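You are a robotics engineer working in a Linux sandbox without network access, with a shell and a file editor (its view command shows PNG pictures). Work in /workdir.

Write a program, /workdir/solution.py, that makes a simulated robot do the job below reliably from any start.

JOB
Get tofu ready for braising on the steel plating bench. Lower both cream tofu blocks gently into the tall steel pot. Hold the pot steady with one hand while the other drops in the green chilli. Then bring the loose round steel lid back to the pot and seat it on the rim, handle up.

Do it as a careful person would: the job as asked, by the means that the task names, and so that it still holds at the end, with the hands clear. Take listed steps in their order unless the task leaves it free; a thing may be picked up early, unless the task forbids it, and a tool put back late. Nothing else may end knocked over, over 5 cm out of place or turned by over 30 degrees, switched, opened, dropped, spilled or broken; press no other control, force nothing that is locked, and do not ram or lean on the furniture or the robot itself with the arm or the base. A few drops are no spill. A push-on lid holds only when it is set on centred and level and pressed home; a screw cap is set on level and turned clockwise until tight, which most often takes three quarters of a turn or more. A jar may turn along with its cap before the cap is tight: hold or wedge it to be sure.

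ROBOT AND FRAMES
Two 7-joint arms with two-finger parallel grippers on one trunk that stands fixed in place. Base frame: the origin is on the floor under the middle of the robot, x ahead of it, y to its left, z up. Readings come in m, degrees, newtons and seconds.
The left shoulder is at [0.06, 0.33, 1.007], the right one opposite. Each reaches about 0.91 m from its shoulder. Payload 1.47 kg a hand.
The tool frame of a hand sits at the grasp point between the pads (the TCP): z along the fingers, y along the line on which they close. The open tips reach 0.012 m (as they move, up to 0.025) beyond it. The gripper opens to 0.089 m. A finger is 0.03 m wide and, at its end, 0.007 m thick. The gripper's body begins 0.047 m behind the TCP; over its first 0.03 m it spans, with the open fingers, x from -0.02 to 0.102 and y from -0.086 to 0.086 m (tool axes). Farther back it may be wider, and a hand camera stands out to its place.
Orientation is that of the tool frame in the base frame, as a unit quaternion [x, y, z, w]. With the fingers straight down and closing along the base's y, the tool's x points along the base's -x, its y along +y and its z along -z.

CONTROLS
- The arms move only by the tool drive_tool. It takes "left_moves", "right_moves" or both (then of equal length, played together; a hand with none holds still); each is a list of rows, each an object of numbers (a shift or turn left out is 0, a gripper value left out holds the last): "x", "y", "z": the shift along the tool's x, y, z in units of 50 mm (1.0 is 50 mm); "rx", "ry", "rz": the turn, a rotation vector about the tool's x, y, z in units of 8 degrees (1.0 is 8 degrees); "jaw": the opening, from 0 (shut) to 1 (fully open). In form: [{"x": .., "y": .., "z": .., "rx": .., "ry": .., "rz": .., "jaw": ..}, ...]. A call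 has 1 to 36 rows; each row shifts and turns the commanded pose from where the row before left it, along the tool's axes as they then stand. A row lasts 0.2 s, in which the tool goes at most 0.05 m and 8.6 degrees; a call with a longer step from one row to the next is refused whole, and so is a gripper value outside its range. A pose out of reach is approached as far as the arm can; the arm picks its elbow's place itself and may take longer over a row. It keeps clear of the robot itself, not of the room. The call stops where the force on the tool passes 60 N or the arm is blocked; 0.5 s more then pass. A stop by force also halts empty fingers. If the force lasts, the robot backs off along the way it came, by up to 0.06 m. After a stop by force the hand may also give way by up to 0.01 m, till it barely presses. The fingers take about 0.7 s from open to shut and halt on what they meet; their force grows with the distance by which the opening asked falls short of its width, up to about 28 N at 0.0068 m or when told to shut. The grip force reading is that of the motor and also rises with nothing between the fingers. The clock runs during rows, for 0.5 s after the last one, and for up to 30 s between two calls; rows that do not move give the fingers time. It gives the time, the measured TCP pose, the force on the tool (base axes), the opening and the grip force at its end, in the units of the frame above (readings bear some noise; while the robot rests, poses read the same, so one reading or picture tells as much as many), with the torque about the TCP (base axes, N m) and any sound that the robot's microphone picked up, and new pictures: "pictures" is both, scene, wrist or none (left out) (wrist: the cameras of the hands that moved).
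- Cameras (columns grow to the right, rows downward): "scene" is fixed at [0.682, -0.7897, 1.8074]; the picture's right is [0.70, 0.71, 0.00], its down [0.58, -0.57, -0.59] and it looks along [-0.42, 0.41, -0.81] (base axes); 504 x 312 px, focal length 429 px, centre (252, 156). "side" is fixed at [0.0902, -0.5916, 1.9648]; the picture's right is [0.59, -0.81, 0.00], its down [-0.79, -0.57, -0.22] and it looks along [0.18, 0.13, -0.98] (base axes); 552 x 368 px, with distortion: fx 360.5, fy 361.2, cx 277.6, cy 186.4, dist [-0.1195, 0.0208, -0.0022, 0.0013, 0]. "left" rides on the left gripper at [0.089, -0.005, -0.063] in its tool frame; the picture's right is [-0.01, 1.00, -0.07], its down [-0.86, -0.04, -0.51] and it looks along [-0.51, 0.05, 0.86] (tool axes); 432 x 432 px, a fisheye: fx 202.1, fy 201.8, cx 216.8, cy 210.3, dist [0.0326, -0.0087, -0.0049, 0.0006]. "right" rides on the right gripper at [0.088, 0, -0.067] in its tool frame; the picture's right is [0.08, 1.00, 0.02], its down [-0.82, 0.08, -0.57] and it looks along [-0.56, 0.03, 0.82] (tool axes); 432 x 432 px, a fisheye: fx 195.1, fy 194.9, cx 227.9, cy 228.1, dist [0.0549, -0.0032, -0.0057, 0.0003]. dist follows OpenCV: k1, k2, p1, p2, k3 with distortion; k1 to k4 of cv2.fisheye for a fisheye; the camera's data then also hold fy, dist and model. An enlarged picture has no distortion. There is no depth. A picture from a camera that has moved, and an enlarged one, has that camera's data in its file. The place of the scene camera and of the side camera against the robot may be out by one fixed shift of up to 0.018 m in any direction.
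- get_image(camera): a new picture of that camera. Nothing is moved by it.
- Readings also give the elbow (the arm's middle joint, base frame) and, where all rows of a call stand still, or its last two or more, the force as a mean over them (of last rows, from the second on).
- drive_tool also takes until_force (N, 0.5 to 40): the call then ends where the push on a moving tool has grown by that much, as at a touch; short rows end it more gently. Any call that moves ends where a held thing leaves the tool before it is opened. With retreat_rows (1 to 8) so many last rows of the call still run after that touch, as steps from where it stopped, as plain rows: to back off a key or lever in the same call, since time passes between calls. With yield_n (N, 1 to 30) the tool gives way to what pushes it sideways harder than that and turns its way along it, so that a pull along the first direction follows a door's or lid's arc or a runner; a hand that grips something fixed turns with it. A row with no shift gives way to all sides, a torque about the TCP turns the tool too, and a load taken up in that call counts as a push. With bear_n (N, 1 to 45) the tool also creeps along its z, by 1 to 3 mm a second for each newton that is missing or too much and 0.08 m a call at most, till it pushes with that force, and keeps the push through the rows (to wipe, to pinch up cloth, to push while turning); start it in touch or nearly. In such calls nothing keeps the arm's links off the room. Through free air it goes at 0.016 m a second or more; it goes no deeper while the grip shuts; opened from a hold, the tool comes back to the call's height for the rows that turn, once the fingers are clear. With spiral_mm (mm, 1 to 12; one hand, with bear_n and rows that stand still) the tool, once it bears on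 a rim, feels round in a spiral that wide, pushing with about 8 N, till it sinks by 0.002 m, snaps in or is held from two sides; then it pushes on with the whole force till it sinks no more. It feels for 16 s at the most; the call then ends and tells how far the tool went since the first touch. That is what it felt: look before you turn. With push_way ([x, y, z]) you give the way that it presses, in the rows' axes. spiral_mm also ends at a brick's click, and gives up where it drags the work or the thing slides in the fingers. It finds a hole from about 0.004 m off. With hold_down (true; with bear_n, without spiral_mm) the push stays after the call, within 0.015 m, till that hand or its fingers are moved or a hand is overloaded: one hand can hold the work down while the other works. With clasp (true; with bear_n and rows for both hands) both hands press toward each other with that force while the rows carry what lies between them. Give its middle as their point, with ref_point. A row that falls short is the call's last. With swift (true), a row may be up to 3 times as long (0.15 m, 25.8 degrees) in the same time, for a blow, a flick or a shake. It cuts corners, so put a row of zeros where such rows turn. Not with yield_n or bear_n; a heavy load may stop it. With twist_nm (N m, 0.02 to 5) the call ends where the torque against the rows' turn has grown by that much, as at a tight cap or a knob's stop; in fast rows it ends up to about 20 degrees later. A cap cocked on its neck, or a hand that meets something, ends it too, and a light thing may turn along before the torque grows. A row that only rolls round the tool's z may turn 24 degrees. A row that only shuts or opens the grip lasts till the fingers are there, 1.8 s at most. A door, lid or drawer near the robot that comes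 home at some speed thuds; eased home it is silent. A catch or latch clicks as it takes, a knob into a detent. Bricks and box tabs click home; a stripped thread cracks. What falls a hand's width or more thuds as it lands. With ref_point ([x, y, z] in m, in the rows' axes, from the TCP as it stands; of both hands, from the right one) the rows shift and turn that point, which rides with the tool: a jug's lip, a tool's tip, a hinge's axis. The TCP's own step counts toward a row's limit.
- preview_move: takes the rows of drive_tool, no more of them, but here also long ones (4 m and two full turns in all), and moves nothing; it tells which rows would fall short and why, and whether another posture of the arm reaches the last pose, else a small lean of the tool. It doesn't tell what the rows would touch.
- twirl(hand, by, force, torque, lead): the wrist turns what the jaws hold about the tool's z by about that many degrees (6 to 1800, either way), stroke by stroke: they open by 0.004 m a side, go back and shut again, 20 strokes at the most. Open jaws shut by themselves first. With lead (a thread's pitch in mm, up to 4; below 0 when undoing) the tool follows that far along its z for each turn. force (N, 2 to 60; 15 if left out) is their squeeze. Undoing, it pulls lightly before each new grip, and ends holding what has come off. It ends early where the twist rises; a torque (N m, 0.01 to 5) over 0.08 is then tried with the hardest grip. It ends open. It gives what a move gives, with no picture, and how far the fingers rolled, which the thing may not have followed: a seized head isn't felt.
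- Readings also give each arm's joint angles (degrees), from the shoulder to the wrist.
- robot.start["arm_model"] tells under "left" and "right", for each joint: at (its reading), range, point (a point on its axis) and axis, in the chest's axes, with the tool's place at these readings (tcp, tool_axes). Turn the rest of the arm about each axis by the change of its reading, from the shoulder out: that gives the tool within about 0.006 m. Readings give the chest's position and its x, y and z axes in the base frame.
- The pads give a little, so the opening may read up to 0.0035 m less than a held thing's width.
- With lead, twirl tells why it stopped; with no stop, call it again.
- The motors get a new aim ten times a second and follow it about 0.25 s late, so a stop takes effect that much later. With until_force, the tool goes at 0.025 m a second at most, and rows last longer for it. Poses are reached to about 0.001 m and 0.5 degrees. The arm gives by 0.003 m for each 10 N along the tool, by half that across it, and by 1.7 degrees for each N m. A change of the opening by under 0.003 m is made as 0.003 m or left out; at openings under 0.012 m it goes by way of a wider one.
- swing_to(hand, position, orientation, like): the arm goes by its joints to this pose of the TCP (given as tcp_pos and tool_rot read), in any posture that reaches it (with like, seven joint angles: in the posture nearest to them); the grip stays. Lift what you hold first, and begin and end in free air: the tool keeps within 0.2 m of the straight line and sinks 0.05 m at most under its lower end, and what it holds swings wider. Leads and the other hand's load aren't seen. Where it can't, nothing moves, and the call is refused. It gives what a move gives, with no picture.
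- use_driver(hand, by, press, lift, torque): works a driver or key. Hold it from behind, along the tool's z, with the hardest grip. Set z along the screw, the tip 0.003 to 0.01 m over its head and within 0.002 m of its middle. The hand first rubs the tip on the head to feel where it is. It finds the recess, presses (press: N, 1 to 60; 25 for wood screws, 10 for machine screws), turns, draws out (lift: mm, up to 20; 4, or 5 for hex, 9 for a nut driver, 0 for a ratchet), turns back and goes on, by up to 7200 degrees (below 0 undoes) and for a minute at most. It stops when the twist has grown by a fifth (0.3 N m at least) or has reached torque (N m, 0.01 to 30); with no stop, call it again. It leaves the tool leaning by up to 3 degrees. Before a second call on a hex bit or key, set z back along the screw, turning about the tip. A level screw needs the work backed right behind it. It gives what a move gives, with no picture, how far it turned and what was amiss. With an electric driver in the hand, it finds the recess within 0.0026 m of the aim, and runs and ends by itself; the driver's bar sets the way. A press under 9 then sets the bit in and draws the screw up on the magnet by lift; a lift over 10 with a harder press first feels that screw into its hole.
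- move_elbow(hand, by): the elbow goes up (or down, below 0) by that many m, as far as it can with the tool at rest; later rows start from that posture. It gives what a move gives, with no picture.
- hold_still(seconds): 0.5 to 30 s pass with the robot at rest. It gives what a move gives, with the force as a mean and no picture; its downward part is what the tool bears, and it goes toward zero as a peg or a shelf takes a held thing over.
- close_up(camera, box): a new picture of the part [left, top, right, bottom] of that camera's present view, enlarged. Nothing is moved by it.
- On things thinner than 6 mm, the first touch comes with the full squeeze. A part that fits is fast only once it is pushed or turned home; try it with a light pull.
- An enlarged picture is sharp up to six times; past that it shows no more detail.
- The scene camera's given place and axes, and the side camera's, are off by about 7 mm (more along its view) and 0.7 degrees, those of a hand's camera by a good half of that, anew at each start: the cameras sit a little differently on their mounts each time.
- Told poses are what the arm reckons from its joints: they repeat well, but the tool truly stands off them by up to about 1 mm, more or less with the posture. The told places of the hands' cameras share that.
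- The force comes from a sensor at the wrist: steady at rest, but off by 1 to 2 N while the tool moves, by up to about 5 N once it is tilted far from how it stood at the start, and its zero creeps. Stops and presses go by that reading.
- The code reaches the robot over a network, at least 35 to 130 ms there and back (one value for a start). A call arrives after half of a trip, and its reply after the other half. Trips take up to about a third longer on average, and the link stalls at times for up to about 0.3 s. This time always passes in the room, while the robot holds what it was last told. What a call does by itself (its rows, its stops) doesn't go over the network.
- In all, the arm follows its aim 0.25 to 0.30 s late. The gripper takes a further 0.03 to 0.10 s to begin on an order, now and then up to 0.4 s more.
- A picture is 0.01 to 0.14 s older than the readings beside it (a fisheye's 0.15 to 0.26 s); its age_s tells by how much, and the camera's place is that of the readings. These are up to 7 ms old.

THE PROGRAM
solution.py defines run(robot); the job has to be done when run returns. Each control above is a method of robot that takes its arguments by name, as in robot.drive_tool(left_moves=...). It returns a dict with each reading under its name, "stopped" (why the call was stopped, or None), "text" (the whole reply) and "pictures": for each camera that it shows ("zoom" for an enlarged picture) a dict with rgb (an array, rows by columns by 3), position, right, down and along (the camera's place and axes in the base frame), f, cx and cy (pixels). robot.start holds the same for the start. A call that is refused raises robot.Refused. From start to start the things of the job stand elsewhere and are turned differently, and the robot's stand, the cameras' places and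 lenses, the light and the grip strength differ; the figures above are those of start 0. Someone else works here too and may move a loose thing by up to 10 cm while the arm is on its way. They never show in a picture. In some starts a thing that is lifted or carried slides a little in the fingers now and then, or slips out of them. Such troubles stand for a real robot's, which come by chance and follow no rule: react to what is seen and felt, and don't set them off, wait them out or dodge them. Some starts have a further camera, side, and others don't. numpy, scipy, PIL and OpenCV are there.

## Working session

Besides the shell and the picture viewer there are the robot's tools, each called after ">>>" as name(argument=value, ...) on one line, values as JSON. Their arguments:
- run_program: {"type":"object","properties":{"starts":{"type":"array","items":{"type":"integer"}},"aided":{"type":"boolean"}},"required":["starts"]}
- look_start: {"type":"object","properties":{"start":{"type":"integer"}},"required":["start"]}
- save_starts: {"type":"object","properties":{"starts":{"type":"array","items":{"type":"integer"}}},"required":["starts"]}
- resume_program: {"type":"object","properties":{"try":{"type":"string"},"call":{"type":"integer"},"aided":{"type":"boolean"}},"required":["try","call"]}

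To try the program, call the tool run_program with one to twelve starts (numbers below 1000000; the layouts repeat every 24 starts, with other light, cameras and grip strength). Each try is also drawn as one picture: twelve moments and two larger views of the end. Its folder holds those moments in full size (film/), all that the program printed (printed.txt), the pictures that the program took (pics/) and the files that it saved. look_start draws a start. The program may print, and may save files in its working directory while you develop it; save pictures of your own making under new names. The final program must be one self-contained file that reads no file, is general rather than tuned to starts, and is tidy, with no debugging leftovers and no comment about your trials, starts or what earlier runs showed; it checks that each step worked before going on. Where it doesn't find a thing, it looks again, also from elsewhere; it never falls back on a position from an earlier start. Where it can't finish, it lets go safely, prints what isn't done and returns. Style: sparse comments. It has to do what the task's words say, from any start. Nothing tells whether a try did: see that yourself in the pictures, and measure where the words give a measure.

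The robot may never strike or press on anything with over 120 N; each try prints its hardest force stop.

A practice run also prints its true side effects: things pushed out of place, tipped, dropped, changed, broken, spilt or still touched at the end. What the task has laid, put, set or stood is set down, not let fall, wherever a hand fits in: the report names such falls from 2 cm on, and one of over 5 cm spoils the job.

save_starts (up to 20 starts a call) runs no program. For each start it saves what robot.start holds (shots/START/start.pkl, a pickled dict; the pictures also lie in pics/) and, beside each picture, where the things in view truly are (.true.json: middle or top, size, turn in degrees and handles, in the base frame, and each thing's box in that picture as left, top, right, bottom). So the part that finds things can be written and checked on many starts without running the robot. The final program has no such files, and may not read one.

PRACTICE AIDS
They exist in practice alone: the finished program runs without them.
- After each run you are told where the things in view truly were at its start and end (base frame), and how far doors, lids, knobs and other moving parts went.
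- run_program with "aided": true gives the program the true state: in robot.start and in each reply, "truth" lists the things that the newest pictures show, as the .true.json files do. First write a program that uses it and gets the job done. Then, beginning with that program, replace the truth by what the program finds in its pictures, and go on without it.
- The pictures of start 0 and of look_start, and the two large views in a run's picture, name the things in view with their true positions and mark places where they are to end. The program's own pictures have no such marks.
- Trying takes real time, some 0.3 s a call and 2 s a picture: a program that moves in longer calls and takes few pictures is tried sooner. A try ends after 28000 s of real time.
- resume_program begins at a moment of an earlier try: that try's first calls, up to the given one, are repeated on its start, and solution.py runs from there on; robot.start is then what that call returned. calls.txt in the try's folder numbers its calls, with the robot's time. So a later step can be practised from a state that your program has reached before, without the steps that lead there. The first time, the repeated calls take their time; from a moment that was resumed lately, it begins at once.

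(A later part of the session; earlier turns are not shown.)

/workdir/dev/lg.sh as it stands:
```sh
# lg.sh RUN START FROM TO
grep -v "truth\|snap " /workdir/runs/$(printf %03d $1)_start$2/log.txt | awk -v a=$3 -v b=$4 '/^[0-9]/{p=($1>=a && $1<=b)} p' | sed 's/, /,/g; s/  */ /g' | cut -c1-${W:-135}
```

View /workdir/v/a.png

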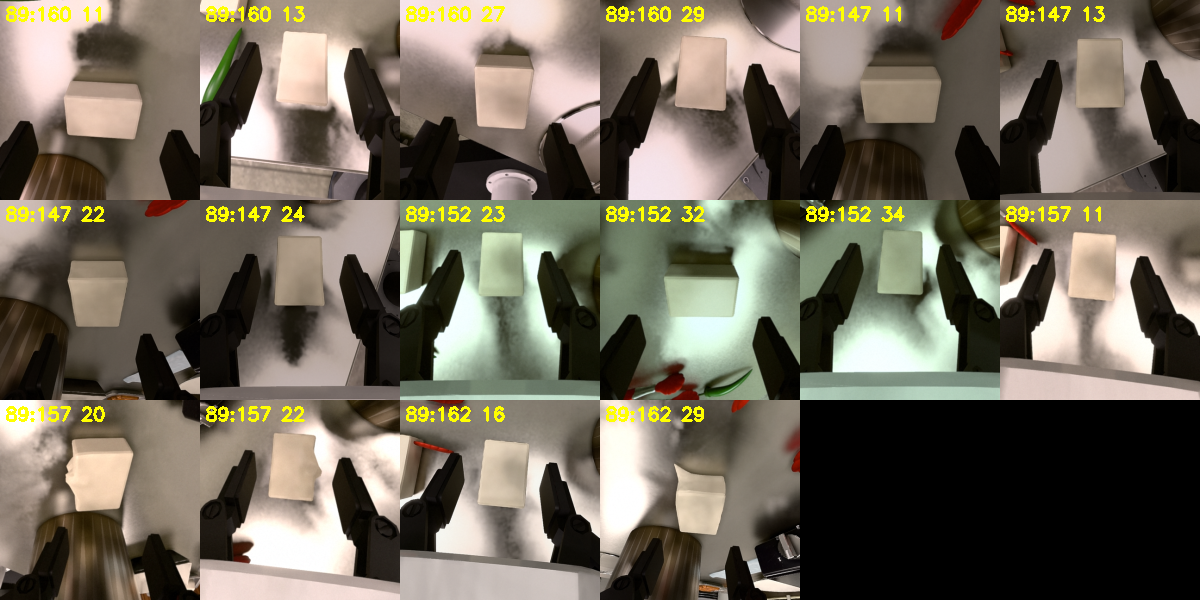

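>>> run_program(starts=[172,151,161,163,166,167,156,155], aided=true)

```text
start 172: the simulator could not run this start; take another

start 151: the program ran to its end; ended at 559 s after 298 calls; force stops 0; side effects: none; picture: runs/090_start151/film.png
truly, at the start (base frame, m): tofu block middle [0.542, -0.369, 0.842]; soup pot middle [0.334, -0.494, 0.917], turned 123.0 degrees; tofu block middle [0.641, -0.286, 0.842]; chilli middle [0.598, -0.373, 0.837], turned 133.0 degrees; pot lid middle [0.09, -0.712, 0.847], turned -46.0 degrees
truly, at the end (base frame, m): tofu block middle [0.35, -0.465, 0.867]; soup pot middle [0.332, -0.495, 0.917], turned 123.0 degrees; tofu block middle [0.316, -0.525, 0.867]; chilli middle [0.33, -0.486, 0.839], turned 133.0 degrees; pot lid middle [0.334, -0.496, 1.027], turned 120.0 degrees
truly, parts that move: induction plate heat dial turns from 210 (shut) to 0 (open) degrees: 210 at the start, 210 to 210 on the way, 210 at the end; rice cooker lid latch turns from 0 (shut) to 20 (open) degrees: -0 at the start, -0 to -0 on the way, -0 at the end
Trying again, since stopped in row 22 (left hand): the arm was blocked (arm near the other arm); the commanded pose is now the measured one.

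start 161: the program ran to its end; ended at 469 s after 233 calls; force stops 0; side effects: tongs tipped; tongs on the floor; tongs was pushed out of place; tongs was dropped, not set down; picture: runs/090_start161/film.png
truly, at the start (base frame, m): tofu block middle [0.521, -0.342, 0.841]; soup pot middle [0.424, -0.532, 0.916], turned 113.0 degrees; tofu block middle [0.615, -0.251, 0.841]; chilli middle [0.301, -0.364, 0.836], turned 3.0 degrees; pot lid middle [0.115, -0.644, 0.846], turned 74.0 degrees
truly, at the end (base frame, m): tofu block middle [0.454, -0.513, 0.866]; soup pot middle [0.424, -0.532, 0.916], turned 113.0 degrees; tofu block middle [0.465, -0.273, 0.841]; chilli middle [0.301, -0.364, 0.836], turned 3.0 degrees; pot lid middle [0.115, -0.644, 0.846], turned 74.0 degrees
truly, parts that move: induction plate heat dial turns from 210 (shut) to 0 (open) degrees: 210 at the start, 210 to 210 on the way, 210 at the end; microwave time dial turns from 0 (shut) to 330 (open) degrees: 0 at the start, 0 to 0 on the way, 0 at the end
125: right hand lost what it held.
Stopped, since the tongs is nowhere to be seen. Not done: both tofu blocks into the pot; the chilli into the held pot; the lid onto the pot.

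start 163: the program ran to its end; ended at 350 s after 223 calls; force stops 0; side effects: none; picture: runs/090_start163/film.png
truly, at the start (base frame, m): tofu block middle [0.5, -0.433, 0.83]; soup pot middle [0.415, -0.613, 0.905], turned 104.0 degrees; tofu block middle [0.597, -0.347, 0.831]; chilli middle [0.292, -0.469, 0.825], turned 42.0 degrees; pot lid middle [0.081, -0.67, 0.835], turned -156.0 degrees; induction plate heat dial middle [0.61, -0.56, 0.852], turned to 210.0 degrees (shut 210.0, open 0.0)
truly, at the end (base frame, m): tofu block middle [0.447, -0.608, 0.855]; soup pot middle [0.415, -0.613, 0.905], turned 104.0 degrees; tofu block middle [0.521, -0.503, 0.84]; chilli middle [0.292, -0.469, 0.825], turned 42.0 degrees; pot lid middle [0.081, -0.67, 0.835], turned -156.0 degrees
truly, parts that move: induction plate heat dial turns from 210 (shut) to 0 (open) degrees: 210 at the start, 210 to 210 on the way, 210 at the end
144: right hand lost what it held.
150:re is no room to take the tofu.
154:re is no room to take the tofu.
158:re is no room to take the tofu.
Stopped, since every try went wrong. Not done: both tofu blocks into the pot; the chilli into the held pot; the lid onto the pot.

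start 166: the program ran to its end; ended at 444 s after 239 calls; force stops 0; side effects: tongs tipped; tongs on the floor; tofu on the floor; tongs was pushed out of place; tongs was dropped, not set down; picture: runs/090_start166/film.png
truly, at the start (base frame, m): tofu block middle [0.57, -0.284, 0.839]; soup pot middle [0.43, -0.391, 0.915], turned 58.0 degrees; tofu block middle [0.656, -0.186, 0.84]; chilli middle [0.694, -0.07, 0.835], turned 177.0 degrees; pot lid middle [0.234, -0.567, 0.845], turned 61.0 degrees
truly, at the end (base frame, m): tofu block middle [0.443, -0.359, 0.865]; soup pot middle [0.43, -0.391, 0.915], turned 58.0 degrees; tofu block middle [0.219, -0.397, 0.02]; chilli middle [0.694, -0.07, 0.835], turned 177.0 degrees; pot lid middle [0.234, -0.567, 0.845], turned 61.0 degrees
truly, parts that move: induction plate heat dial turns from 210 (shut) to 0 (open) degrees: 210 at the start, 210 to 210 on the way, 210 at the end; microwave time dial turns from 0 (shut) to 330 (open) degrees: 0 at the start, 0 to 0 on the way, 0 at the end
156: fingers missed the tongs.
Stopped, since the tofu block is nowhere to be seen. Not done: both tofu blocks into the pot; the chilli into the held pot; the lid onto the pot.

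start 167: the program ran to its end; ended at 684 s after 384 calls; force stops 0; side effects: tongs tipped; tongs on the floor; chilli on the floor; tofu on the floor; tongs was pushed out of place; picture: runs/090_start167/film.png
truly, at the start (base frame, m): tofu block middle [0.559, -0.263, 0.843]; soup pot middle [0.475, -0.398, 0.918], turned -41.0 degrees; tofu block middle [0.638, -0.16, 0.843]; chilli middle [0.624, -0.041, 0.838], turned -172.0 degrees; pot lid middle [0.193, -0.636, 0.848], turned 88.0 degrees
truly, at the end (base frame, m): tofu block middle [0.417, -0.382, 0.868]; soup pot middle [0.407, -0.416, 0.918], turned -41.0 degrees; tofu block middle [0.268, -0.06, 0.034]; chilli middle [0.729, 0.183, 0.014], turned 156.0 degrees; pot lid middle [0.193, -0.636, 0.848], turned 88.0 degrees
truly, parts that move: induction plate heat dial turns from 210 (shut) to 0 (open) degrees: 210 at the start, 210 to 210 on the way, 210 at the end
240: tofu block or something near it has moved.
256: right hand lost what it held.
279: right hand is empty.
Stopped, since the tofu block is nowhere to be seen. Not done: both tofu blocks into the pot; the chilli into the held pot; the lid onto the pot.

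start 156: the program ran to its end; ended at 507 s after 272 calls; force stops 0; side effects: none; picture: runs/090_start156/film.png
truly, at the start (base frame, m): tofu block middle [0.508, -0.411, 0.844]; soup pot middle [0.401, -0.507, 0.919], turned -47.0 degrees; tofu block middle [0.612, -0.323, 0.845]; chilli middle [0.673, -0.225, 0.839], turned -160.0 degrees; pot lid middle [0.1, -0.675, 0.849], turned -179.0 degrees
truly, at the end (base frame, m): tofu block middle [0.431, -0.49, 0.869]; soup pot middle [0.401, -0.507, 0.919], turned -47.0 degrees; tofu block middle [0.622, -0.371, 0.855]; chilli middle [0.673, -0.225, 0.839], turned -160.0 degrees; pot lid middle [0.1, -0.675, 0.849], turned -179.0 degrees
truly, parts that move: induction plate heat dial turns from 210 (shut) to 0 (open) degrees: 210 at the start, 210 to 210 on the way, 210 at the end; microwave time dial turns from 0 (shut) to 330 (open) degrees: 0 at the start, 0 to 0 on the way, 0 at the end
207:re is no room to take the tofu.
211:re is no room to take the tofu.
215:re is no room to take the tofu.
219:re is no room to take the tofu.
Stopped, since every try went wrong. Not done: both tofu blocks into the pot; the chilli into the held pot; the lid onto the pot.

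start 155: the program ran to its end; ended at 462 s after 261 calls; force stops 0; side effects: none; picture: runs/090_start155/film.png
truly, at the start (base frame, m): tofu block middle [0.403, 0.486, 0.832]; soup pot middle [0.568, 0.412, 0.907], turned 22.0 degrees; tofu block middle [0.32, 0.586, 0.832]; chilli middle [0.216, 0.6, 0.827], turned -34.0 degrees; pot lid middle [0.72, -0.048, 0.837], turned -79.0 degrees
truly, at the end (base frame, m): tofu block middle [0.585, 0.44, 0.857]; soup pot middle [0.568, 0.412, 0.907], turned 22.0 degrees; tofu block middle [0.55, 0.383, 0.857]; chilli middle [0.586, 0.383, 0.867], turned -16.0 degrees; pot lid middle [0.568, 0.414, 1.017], turned 20.0 degrees
truly, parts that move: induction plate heat dial turns from 210 (shut) to 0 (open) degrees: 210 at the start, 210 to 210 on the way, 210 at the end; rice cooker lid latch turns from 0 (shut) to 20 (open) degrees: -0 at the start, -0 to -0 on the way, -0 at the end
```

```bash
cd /workdir
echo 161; W=150 bash dev/lg.sh 90 161 117 127 | sed 's/tofu_into_pot.//; s/q\[[^]]*\]//'; echo 163;  W=170 bash dev/lg.sh 90 163 136 150 | sed 's/tofu_into_pot.//; s/q\[[^]]*\]//'; echo 166;  W=170 bash dev/lg.sh 90 166 126 160 | sed 's/tofu_into_pot.//; s/q\[[^]]*\]//'
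```

```text
161
117 246s strip/push_off r[0.4887,-0.2226,0.8596] F[-0.3,0.2,0.7] g10.1/0.0  
118 247s strip/jaw r[0.4881,-0.2224,0.8593] F[0.1,0.1,0.9] g35.9/0.2  
119 255s strip/regrip/feel/move r[0.4997,-0.0853,0.8985] F[-0.4,-0.4,0.6] g35.9/0.0  
120 256s strip/regrip/jaw r[0.5001,-0.0855,0.8984] F[0.3,-0.3,0.8] g4.0/26.0  
121 257s strip/withdraw/jaw l[0.5217,0.0158,0.9123] F[-0.3,-0.2,-0.1] g55.2/0.0  
122 259s strip/withdraw/move l[0.5626,0.058,0.924] F[-0.6,-0.3,-0.1] g55.2/0.2  
123 267s strip/withdraw/park/travel l[0.3289,0.3302,1.0854] F[0.0,-0.3,0.0] g55.2/0.0  
124 269s strip/withdraw/park/travel l[0.3285,0.33,1.2467] F[0.1,-0.4,-0.2] g55.2/0.0  
 SOUND heard: thud,thud
125 270s strip/lift/move r[0.5002,-0.0857,0.9438] F[-0.2,0.1,0.7] g0.0/23.2  the held thing left the tool
!!! Trying again,since the right hand lost what it held.
126 272s recovering/clear_hands/let_go/jaw r[0.5002,-0.0857,0.9437] F[-0.1,-0.1,0.9] g4.0/0.1  
127 273s recovering/clear_hands/let_go/move r[0.4996,-0.0867,1.0564] F[-0.1,-0.4,0.8] g4.0/0.1  
163
136 281s rearrange/pick/travel r[0.5263,-0.5091,0.911] F[1.2,0.4,0.1] g82.1/0.0  
 fit tofu block [ 0.523 -0.5191 0.8153] y-4 h30 =1.25 d [-0.6 -1.5 0. ] s1.000
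140 283s rearrange/pick/move r[0.5284,-0.5081,0.8861] F[1.3,0.2,0.6] g82.1/0.0  
141 285s rearrange/pick/feel/move r[0.5266,-0.5087,0.8497] F[1.4,0.4,0.4] g82.1/0.0  
142 286s rearrange/pick/squeeze/jaw r[0.5271,-0.5084,0.8505] F[1.5,0.8,1.8] g65.1/3.0  
143 288s rearrange/pick/squeeze/jaw r[0.527,-0.5089,0.8506] F[1.2,0.1,2.0] g64.0/3.4  
144 289s rearrange/lift/move r[0.5275,-0.5087,0.8958] F[1.0,0.1,0.1] g63.1/0.1  the held thing left the tool
!!! Trying again,since the right hand lost what it held.
145 290s recovering/clear_hands/let_go/jaw r[0.5275,-0.5087,0.8956] F[1.0,0.0,0.1] g67.1/0.0  
146 293s recovering/clear_hands/let_go/move r[0.5264,-0.5083,1.0445] F[1.1,0.1,0.1] g67.1/0.0  
147 294s locate/inspect/look/travel r[0.5322,-0.45,1.0507] F[0.4,0.3,0.2] g67.1/0.1  
 find tofu block [ 0.5201 -0.504 0.8153] y163 h48 =1.24 | [ 0.6528 -0.537 0.8153] y40 h48 =0.51 | [ 0.5812 -0.5869 0.8153] y46 h68 =0.48
 skewer [-0.1095 1. 0.268 0.272 ]
!!! Trying again,since there is no room to take the tofu.
166
126 255s strip/lift/move r[0.73,-0.1812,0.9001] F[-0.2,0.4,-2.2] g4.0/25.7  
127 263s strip/travel r[0.4929,-0.0021,0.9627] F[0.2,-1.4,-4.2] g4.0/25.6  
128 264s strip/travel r[0.4927,-0.0014,0.9496] F[0.5,-1.3,-4.5] g4.0/26.4  
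129 266s strip/move r[0.4922,-0.0025,0.9136] F[0.3,-1.5,-4.5] g4.0/25.7  
130 270s strip/travel l[0.4738,0.1159,0.932] F[-0.2,-0.7,1.1] g54.8/0.1  
131 274s strip/feel/move l[0.4384,0.0677,0.932] F[-0.8,-0.2,0.7] g54.8/0.1  
132 275s strip/jaw l[0.4384,0.0679,0.9318] F[-0.7,-0.1,0.6] g18.2/28.1  
133 277s strip/jaw r[0.4924,-0.0024,0.9141] F[0.1,-1.2,-2.2] g9.9/0.0  
134 278s strip/push_off/move r[0.4879,0.0012,0.8992] F[0.2,-1.3,-2.2] g9.9/0.0  
135 280s strip/push_off r[0.5925,-0.0933,0.8583] F[-7.9,6.0,1.1] g10.9/4.9  
136 280s strip/push_off r[0.5957,-0.0993,0.8585] F[-7.4,6.8,0.7] g10.9/4.9  
137 282s strip/push_off r[0.6115,-0.116,0.8591] F[-5.0,3.5,-1.1] g11.2/6.4  
138 282s strip/push_off r[0.6116,-0.1149,0.858] F[-4.3,2.1,-0.6] g11.2/5.5  
139 284s strip/push_off r[0.623,-0.1238,0.8594] F[-5.4,3.5,-0.9] g11.2/5.5  
140 284s strip/push_off r[0.6245,-0.1263,0.8585] F[-5.1,3.2,-1.0] g11.2/6.0  
141 285s strip/push_off r[0.6233,-0.1253,0.8588] F[-5.1,3.2,-0.6] g11.2/4.4  
142 286s strip/push_off r[0.6248,-0.1265,0.8586] F[-5.3,3.1,-0.7] g11.2/4.4  
143 291s strip/move r[0.5285,-0.0388,0.8854] F[19.9,-17.0,-7.9] g11.2/4.7  
144 293s strip/jaw r[0.5266,-0.0346,0.8874] F[16.3,-12.7,-2.1] g36.0/2.8  
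145 294s strip/regrip/feel/move r[0.5253,-0.0325,0.8907] F[-0.3,-0.1,-0.1] g35.6/1.3  TOUCH
146 295s strip/regrip/feel/move r[0.5254,-0.0328,0.8944] F[1.0,-1.3,-2.8] g35.6/1.0  TOUCH
147 296s strip/regrip/feel/move r[0.5246,-0.0319,0.8939] F[0.9,-1.6,-3.1] g35.6/0.9  TOUCH
148 298s strip/regrip/feel/move r[0.5236,-0.031,0.8934] F[1.3,-1.7,-2.7] g35.6/1.1  TOUCH
149 299s strip/regrip/feel/move r[0.5229,-0.0308,0.8936] F[1.3,-2.1,-3.1] g35.6/1.1  TOUCH
150 300s strip/regrip/feel/move r[0.5222,-0.0305,0.8938] F[0.7,-1.7,-3.1] g35.6/1.6  TOUCH
151 301s strip/regrip/feel/move r[0.5221,-0.0297,0.8931] F[0.9,-1.7,-3.3] g35.3/1.0  TOUCH
152 302s strip/feel/move l[0.4264,0.072,0.9278] F[-2.0,-1.2,0.1] g18.2/27.4  TOUCH
153 304s strip/feel/move l[0.4275,0.0708,0.9238] F[-1.9,-1.7,1.0] g18.2/28.1  TOUCH
154 305s strip/feel/move l[0.4288,0.0704,0.9195] F[-1.1,-0.6,0.0] g18.2/28.2  TOUCH
155 306s strip/feel/move l[0.4293,0.0692,0.9143] F[-1.5,-1.1,1.2] g18.2/28.0  TOUCH
156 308s strip/feel/move l[0.4304,0.0687,0.9109] F[-1.1,1.1,1.0] g18.2/27.9  TOUCH
!!! Trying again,since the fingers missed the tongs.
157 309s recovering/clear_hands/withdraw/jaw l[0.4303,0.0684,0.9105] F[-0.2,-1.2,-0.8] g45.2/0.3  
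158 310s recovering/clear_hands/withdraw/move l[0.4664,0.1161,0.9093] F[-0.8,-0.7,-0.8] g45.2/0.5  
 SOUND heard: thud,thud,thud
159 315s recovering/clear_hands/withdraw/park/travel l[0.3321,0.3304,1.249] F[0.6,0.1,-0.1] g44.9/0.1  
160 317s recovering/clear_hands/let_go/jaw r[0.527,-0.0374,0.8811] F[0.3,-1.0,-2.0] g38.9/0.1  
```

View /workdir/runs/090_start166/film.png

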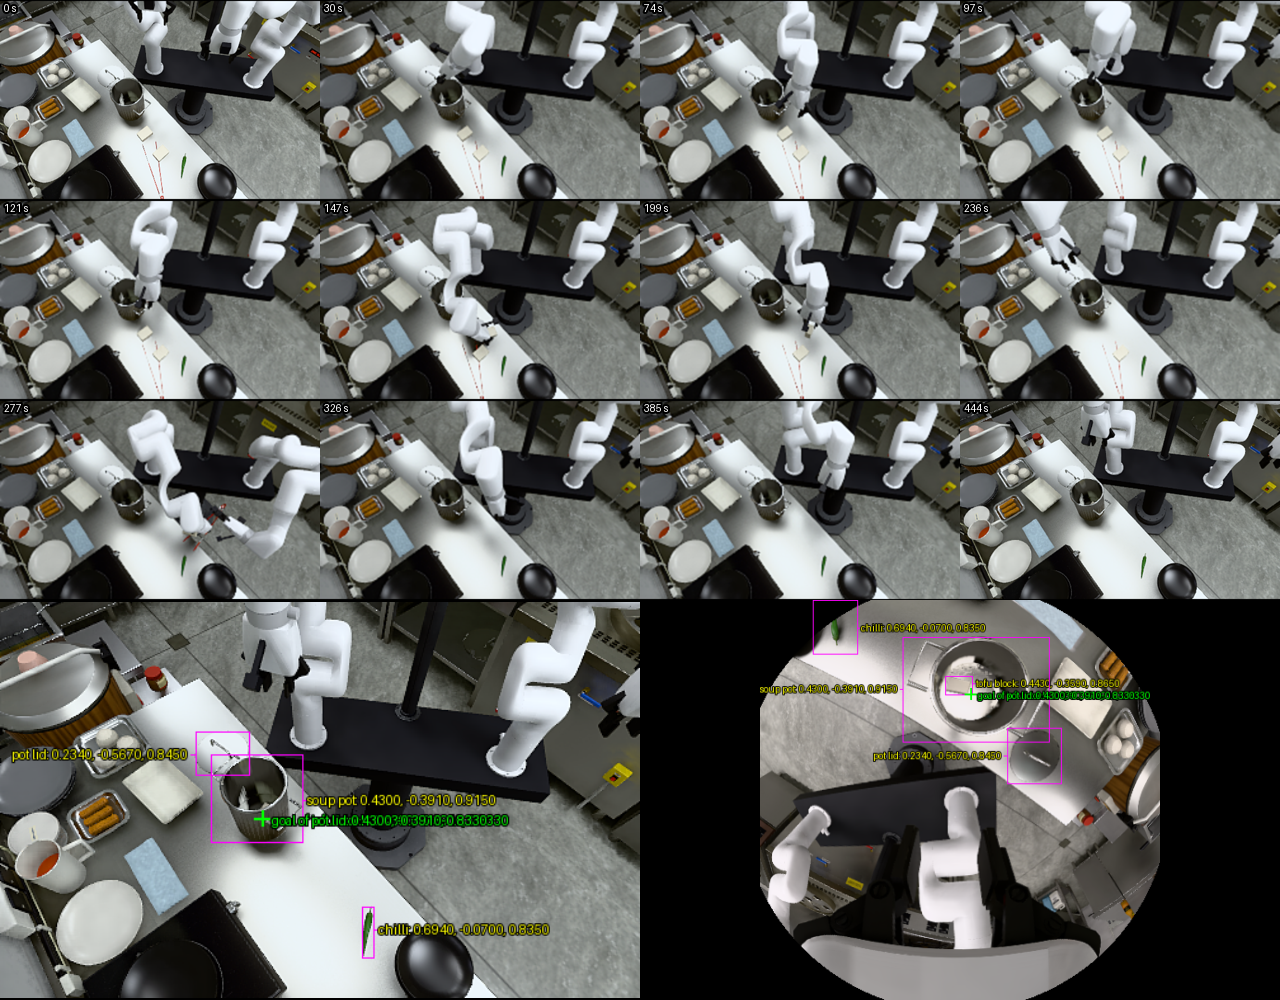

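```bash
cd /workdir; f() { W=170 bash dev/lg.sh 90 $1 $2 $3 | sed 's/tofu_into_pot.//; s/q\[[^]]*\]//'; }; echo 163; f 163 108 134 | grep -v "withdraw\|set_down"; echo 167; f 167 100 300 | grep "skewer\|push_off\|!!!\|SOUND\|nudge_tongs/move\|left the\|strip/move\|find tofu" | cut -c1-140
```

```text
163
108 215s strip/lift/move r[0.6816,-0.3367,0.8918] F[0.1,0.7,-2.8] g4.0/25.7  
109 220s strip/travel r[0.4601,-0.2979,0.919] F[-1.6,1.7,-2.6] g4.0/25.0  
110 222s strip/move r[0.4621,-0.2971,0.8853] F[-1.6,2.5,0.0] g4.0/26.1  
111 227s strip/travel l[0.454,-0.1308,0.9136] F[0.9,0.2,-0.3] g54.8/0.1  
112 230s strip/feel/move l[0.4334,-0.1858,0.9007] F[0.4,0.8,0.1] g54.8/0.0  
113 232s strip/jaw l[0.4336,-0.1859,0.9029] F[0.8,-0.1,2.5] g18.5/27.9  
114 232s strip/jaw r[0.4624,-0.2977,0.8858] F[-1.5,1.6,0.4] g9.9/0.0  
115 233s strip/push_off/move r[0.4589,-0.2936,0.8692] F[-1.4,1.4,0.6] g9.9/0.1  
116 236s strip/push_off r[0.5038,-0.4158,0.8485] F[-1.7,2.2,0.4] g9.9/0.1  
117 237s strip/jaw r[0.5038,-0.4158,0.8485] F[-1.8,2.1,0.1] g36.1/0.1  
118 245s strip/regrip/feel/move r[0.4605,-0.2976,0.8847] F[-1.4,1.5,0.6] g36.1/0.1  
119 246s strip/regrip/jaw r[0.461,-0.2979,0.8846] F[0.4,2.6,0.4] g4.0/25.8  
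123 256s strip/lift/move r[0.4614,-0.2983,0.9291] F[-1.5,1.5,-0.7] g4.0/25.7  
132 273s locate/inspect/look/travel r[0.4611,-0.4803,1.0508] F[-0.1,0.5,-0.1] g22.0/0.0  
 find tofu block [ 0.5235 -0.5176 0.8153] y-4 h30 =1.30 | [ 0.6036 -0.3781 0.8153] y-2 h48 =0.52 | [ 0.6364 -0.4327 0.8153] y-2 h30 =0.19
 fit tongs [ 0.8349 -0.3728 0.8153] y176 =1.63 d [-3.3 -3.1 0. ] s1.000
 skewer [-0.1089 1. 0.26 0.272 ]
167
 find tofu block [ 0.636 -0.1608 0.8272] y145 h30 =1.17 | [ 0.5065 -0.2378 0.8272] y44 h68 =1.12 | [ 0.6103 -0.1731 0.8272] y144 h68 =0.64
 skewer [-0.0741 -1. 0.266 0.272 ]
 find tofu block [ 0.416 -0.3818 0.8332] y70 h68 =1.11 | [ 0.3878 -0.4241 0.8332] y160 h30 =0.23 | [ 0.4459 -0.4424 0.8332] y52 h48 =0.18
 find tofu block [ 0.6364 -0.1595 0.8272] y145 h30 =1.19 | [ 0.6866 -0.1681 0.8272] y59 h48 =0.41 | [ 0.7489 -0.277 0.8272] y52 h68 =0.34
 skewer [ 0.0048 -1. 0.154 0.204 ]
 skewer [ 0.0048 -1. 0.154 0.204 ]
158 309s nudge_tongs/move r[0.7088,-0.1327,0.8589] F[-1.0,-0.3,-0.6] g4.0/25.4  
 find tofu block [ 0.654 -0.1729 0.8272] y151 h30 =1.21 | [ 0.7004 -0.1816 0.8272] y66 h48 =0.42 | [ 0.7403 -0.2879 0.8272] y51 h68 =0.35
 skewer [ 0.004 -1. 0.152 0.2 ]
 skewer [ 0.004 -1. 0.152 0.2 ]
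172 330s nudge_tongs/move r[0.7221,-0.1431,0.8585] F[-0.9,-0.6,0.2] g4.0/25.0  
 find tofu block [ 0.6726 -0.1866 0.8272] y158 h30 =1.23 | [ 0.6936 -0.1451 0.8272] y68 h68 =0.42
 skewer [ 0.0036 -1. 0.148 0.198 ]
 skewer [ 0.0036 -1. 0.148 0.198 ]
 skewer [ 0.0036 -1. 0.148 0.198 ]
189 365s strip/move r[0.4391,-0.0261,0.9233] F[-0.9,-0.4,-1.4] g4.0/25.2  
194 377s strip/push_off/move r[0.4349,-0.0215,0.9079] F[-1.7,-0.5,0.8] g10.0/0.0  
195 383s strip/push_off r[0.4868,-0.0843,0.8764] F[-5.8,4.5,6.3] g10.4/1.2  TOUCH
196 385s strip/move r[0.4563,-0.0503,0.8925] F[-0.2,0.1,0.8] g10.0/0.6  
 find tofu block [ 0.6076 -0.187 0.8272] y139 h30 =0.78 | [ 0.6833 -0.1668 0.8272] y62 h48 =0.45 | [ 0.6413 -0.2496 0.8272] y55 h30 =0.45
 find tofu block [ 0.6082 -0.1858 0.8272] y141 h30 =0.86 | [ 0.6837 -0.1663 0.8272] y63 h48 =0.44 | [ 0.636 -0.1447 0.8272] y143 h30 =0.25
 find tofu block [ 0.6071 -0.1922 0.8272] y148 h48 =0.80 | [ 0.6677 -0.1927 0.8272] y59 h48 =0.36 | [ 0.6908 -0.2809 0.8272] y62 h30 =0.32
 skewer [ 0.0001 -1. 0.182 0.212 ]
 skewer [ 0.0001 -1. 0.182 0.212 ]
230 440s nudge_tongs/move r[0.6825,-0.1758,0.859] F[-1.2,-0.2,-0.2] g4.0/25.3  
 find tofu block [ 0.6231 -0.2089 0.8272] y156 h48 =0.81 | [ 0.6827 -0.2018 0.8272] y67 h48 =0.36 | [ 0.5627 -0.2799 0.8272] y-3 h30 =0.35
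 skewer [-0.0008 -1. 0.186 0.21 ]
!!! Trying again,since the tofu block or something near it has moved.
 find tofu block [ 0.6241 -0.2049 0.8272] y147 h30 =0.69 | [ 0.7226 -0.3321 0.8272] y51 h48 =0.54 | [ 0.6555 -0.2797 0.8272] y63 h30 =0.32
 skewer [-0.002 -1. 0.17 0.202]
256 483s rearrange/set_down/travel r[0.5127,-0.2413,0.9154] F[-0.7,-0.5,0.4] g43.2/0.1  the held thing left the tool
!!! Trying again,since the right hand lost what it held.
 find tofu block [ 0.5052 -0.2288 0.8272] y154 h48 =0.76 | [ 0.5343 -0.2954 0.8272] y70 h30 =0.36 | [ 0.6115 -0.2246 0.8272] y68 h48 =0.36
 skewer [-0.0003 -1. 0.196 0.212 ]
!!! Trying again,since the right hand is empty.
 find tofu block [ 0.5095 -0.2204 0.8272] y141 h30 =0.73 | [ 0.424 -0.1492 0.8272] y138 h68 =0.61
 skewer [-0.0016 -1. 0.172 0.196 ]
 SOUND heard: thud,thud
 SOUND heard: thud
```

View /workdir/runs/090_start167/film.png

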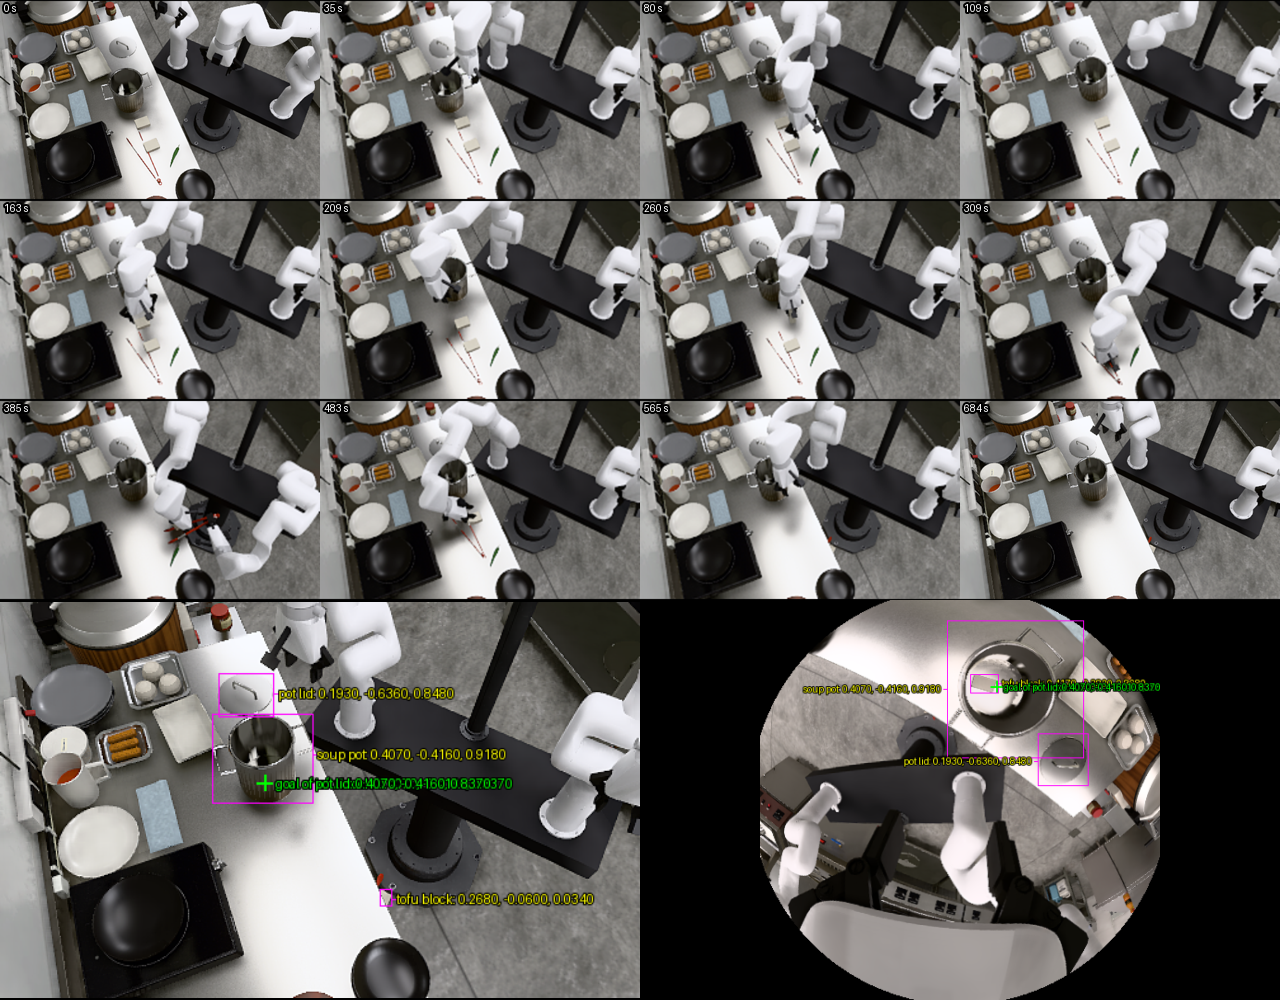

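```bash
cd /workdir; cat src/15_hand.py | sed -n 1,40p; for s in 156 167 166 163 161; do echo $s $(grep -m3 "strip/jaw" runs/090_start$s/log.txt | cut -d' ' -f1 | head -1) $(grep -B12 -m1 "strip/pick" runs/090_start$s/log.txt | grep skewer | tail -1); done; for s in 147 152 157 162 160; do echo $s $(grep -m3 "strip/jaw" runs/089_start$s/log.txt | cut -d' ' -f1 | head -1) $(grep -B12 -m1 "strip/pick" runs/089_start$s/log.txt | grep skewer | tail -1); done
```

```text
# ---------------------------------------------------------------- the robot's shape

def tip_reach(gap):
    """How far the fingertips stand beyond the TCP at this opening."""
    return np.sqrt(0.055**2 - (gap / 2 - 0.009)**2) - 0.030


def hand_boxes(gap):
    """The hand as boxes in tool axes: pads, fingers, knuckles, body, then camera and fittings."""
    g, tip = gap / 2, tip_reach(gap)
    knuckle = 0.057 + 0.35 * gap
    boxes = []
    for side in (1, -1):
        for x, y, z in [(0.016, (g, g + 0.007), (tip - 0.042, tip)),
                        (0.010, (g, g + 0.015), (tip - 0.056, tip - 0.008)),
                        (0.014, (g, knuckle), (-0.090, tip - 0.050))]:
            y = sorted(side * np.array(y))
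            boxes.append(([-x, y[0], z[0]], [x, y[1], z[1]]))
    boxes += [([-0.034, -0.054, -0.160], [0.034, 0.054, -0.048]),
              ([0.072, -0.021, -0.108], [0.113, 0.021, -0.062]),
              ([0.034, -0.008, -0.142], [0.098, 0.008, -0.100]),
              ([-0.059, -0.022, -0.127], [-0.034, 0.022, -0.084]),
              ([-0.042, -0.057, -0.185], [0.042, 0.042, -0.160])]
    return np.array(boxes)


@functools.lru_cache(maxsize=None)
def hand_points(gap):
    points = []
    for low, high in hand_boxes(gap):
        counts = np.maximum(np.round((high - low) / (0.009 if high[2] > 0 else 0.022)).astype(int) + 1, 2)
        grid = np.stack(choices(*map(np.linspace, low, high, counts)), -1)
        points.append(grid[box_distance(grid, low, high) > -1e-6])
    return np.vstack(points)


def box_distance(points, low, high):
    d = np.maximum(low - points, points - high)
    return norm(np.maximum(d, 0)) + np.minimum(d.max(-1), 0)
156 134 skewer [ 0.0137 -1. 0.17 0.214 ]
167 192 skewer [ 0.0036 -1. 0.148 0.198 ]
166 132 skewer [ 0.015 -1. 0.17 0.224]
163 113 skewer [ 0.0107 -1. 0.23 0.266 ]
161 114 skewer [ 0.0145 -1. 0.182 0.234 ]
147 133 skewer [ 0.015 -1. 0.192 0.26 ]
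152 162 skewer [0.015 1. 0.234 0.272]
157 114 skewer [ 0.015 -1. 0.218 0.272]
162 166 skewer [ 0.0047 -1. 0.178 0.228 ]
160 165 skewer [ 0.0033 -1. 0.266 0.272 ]
```

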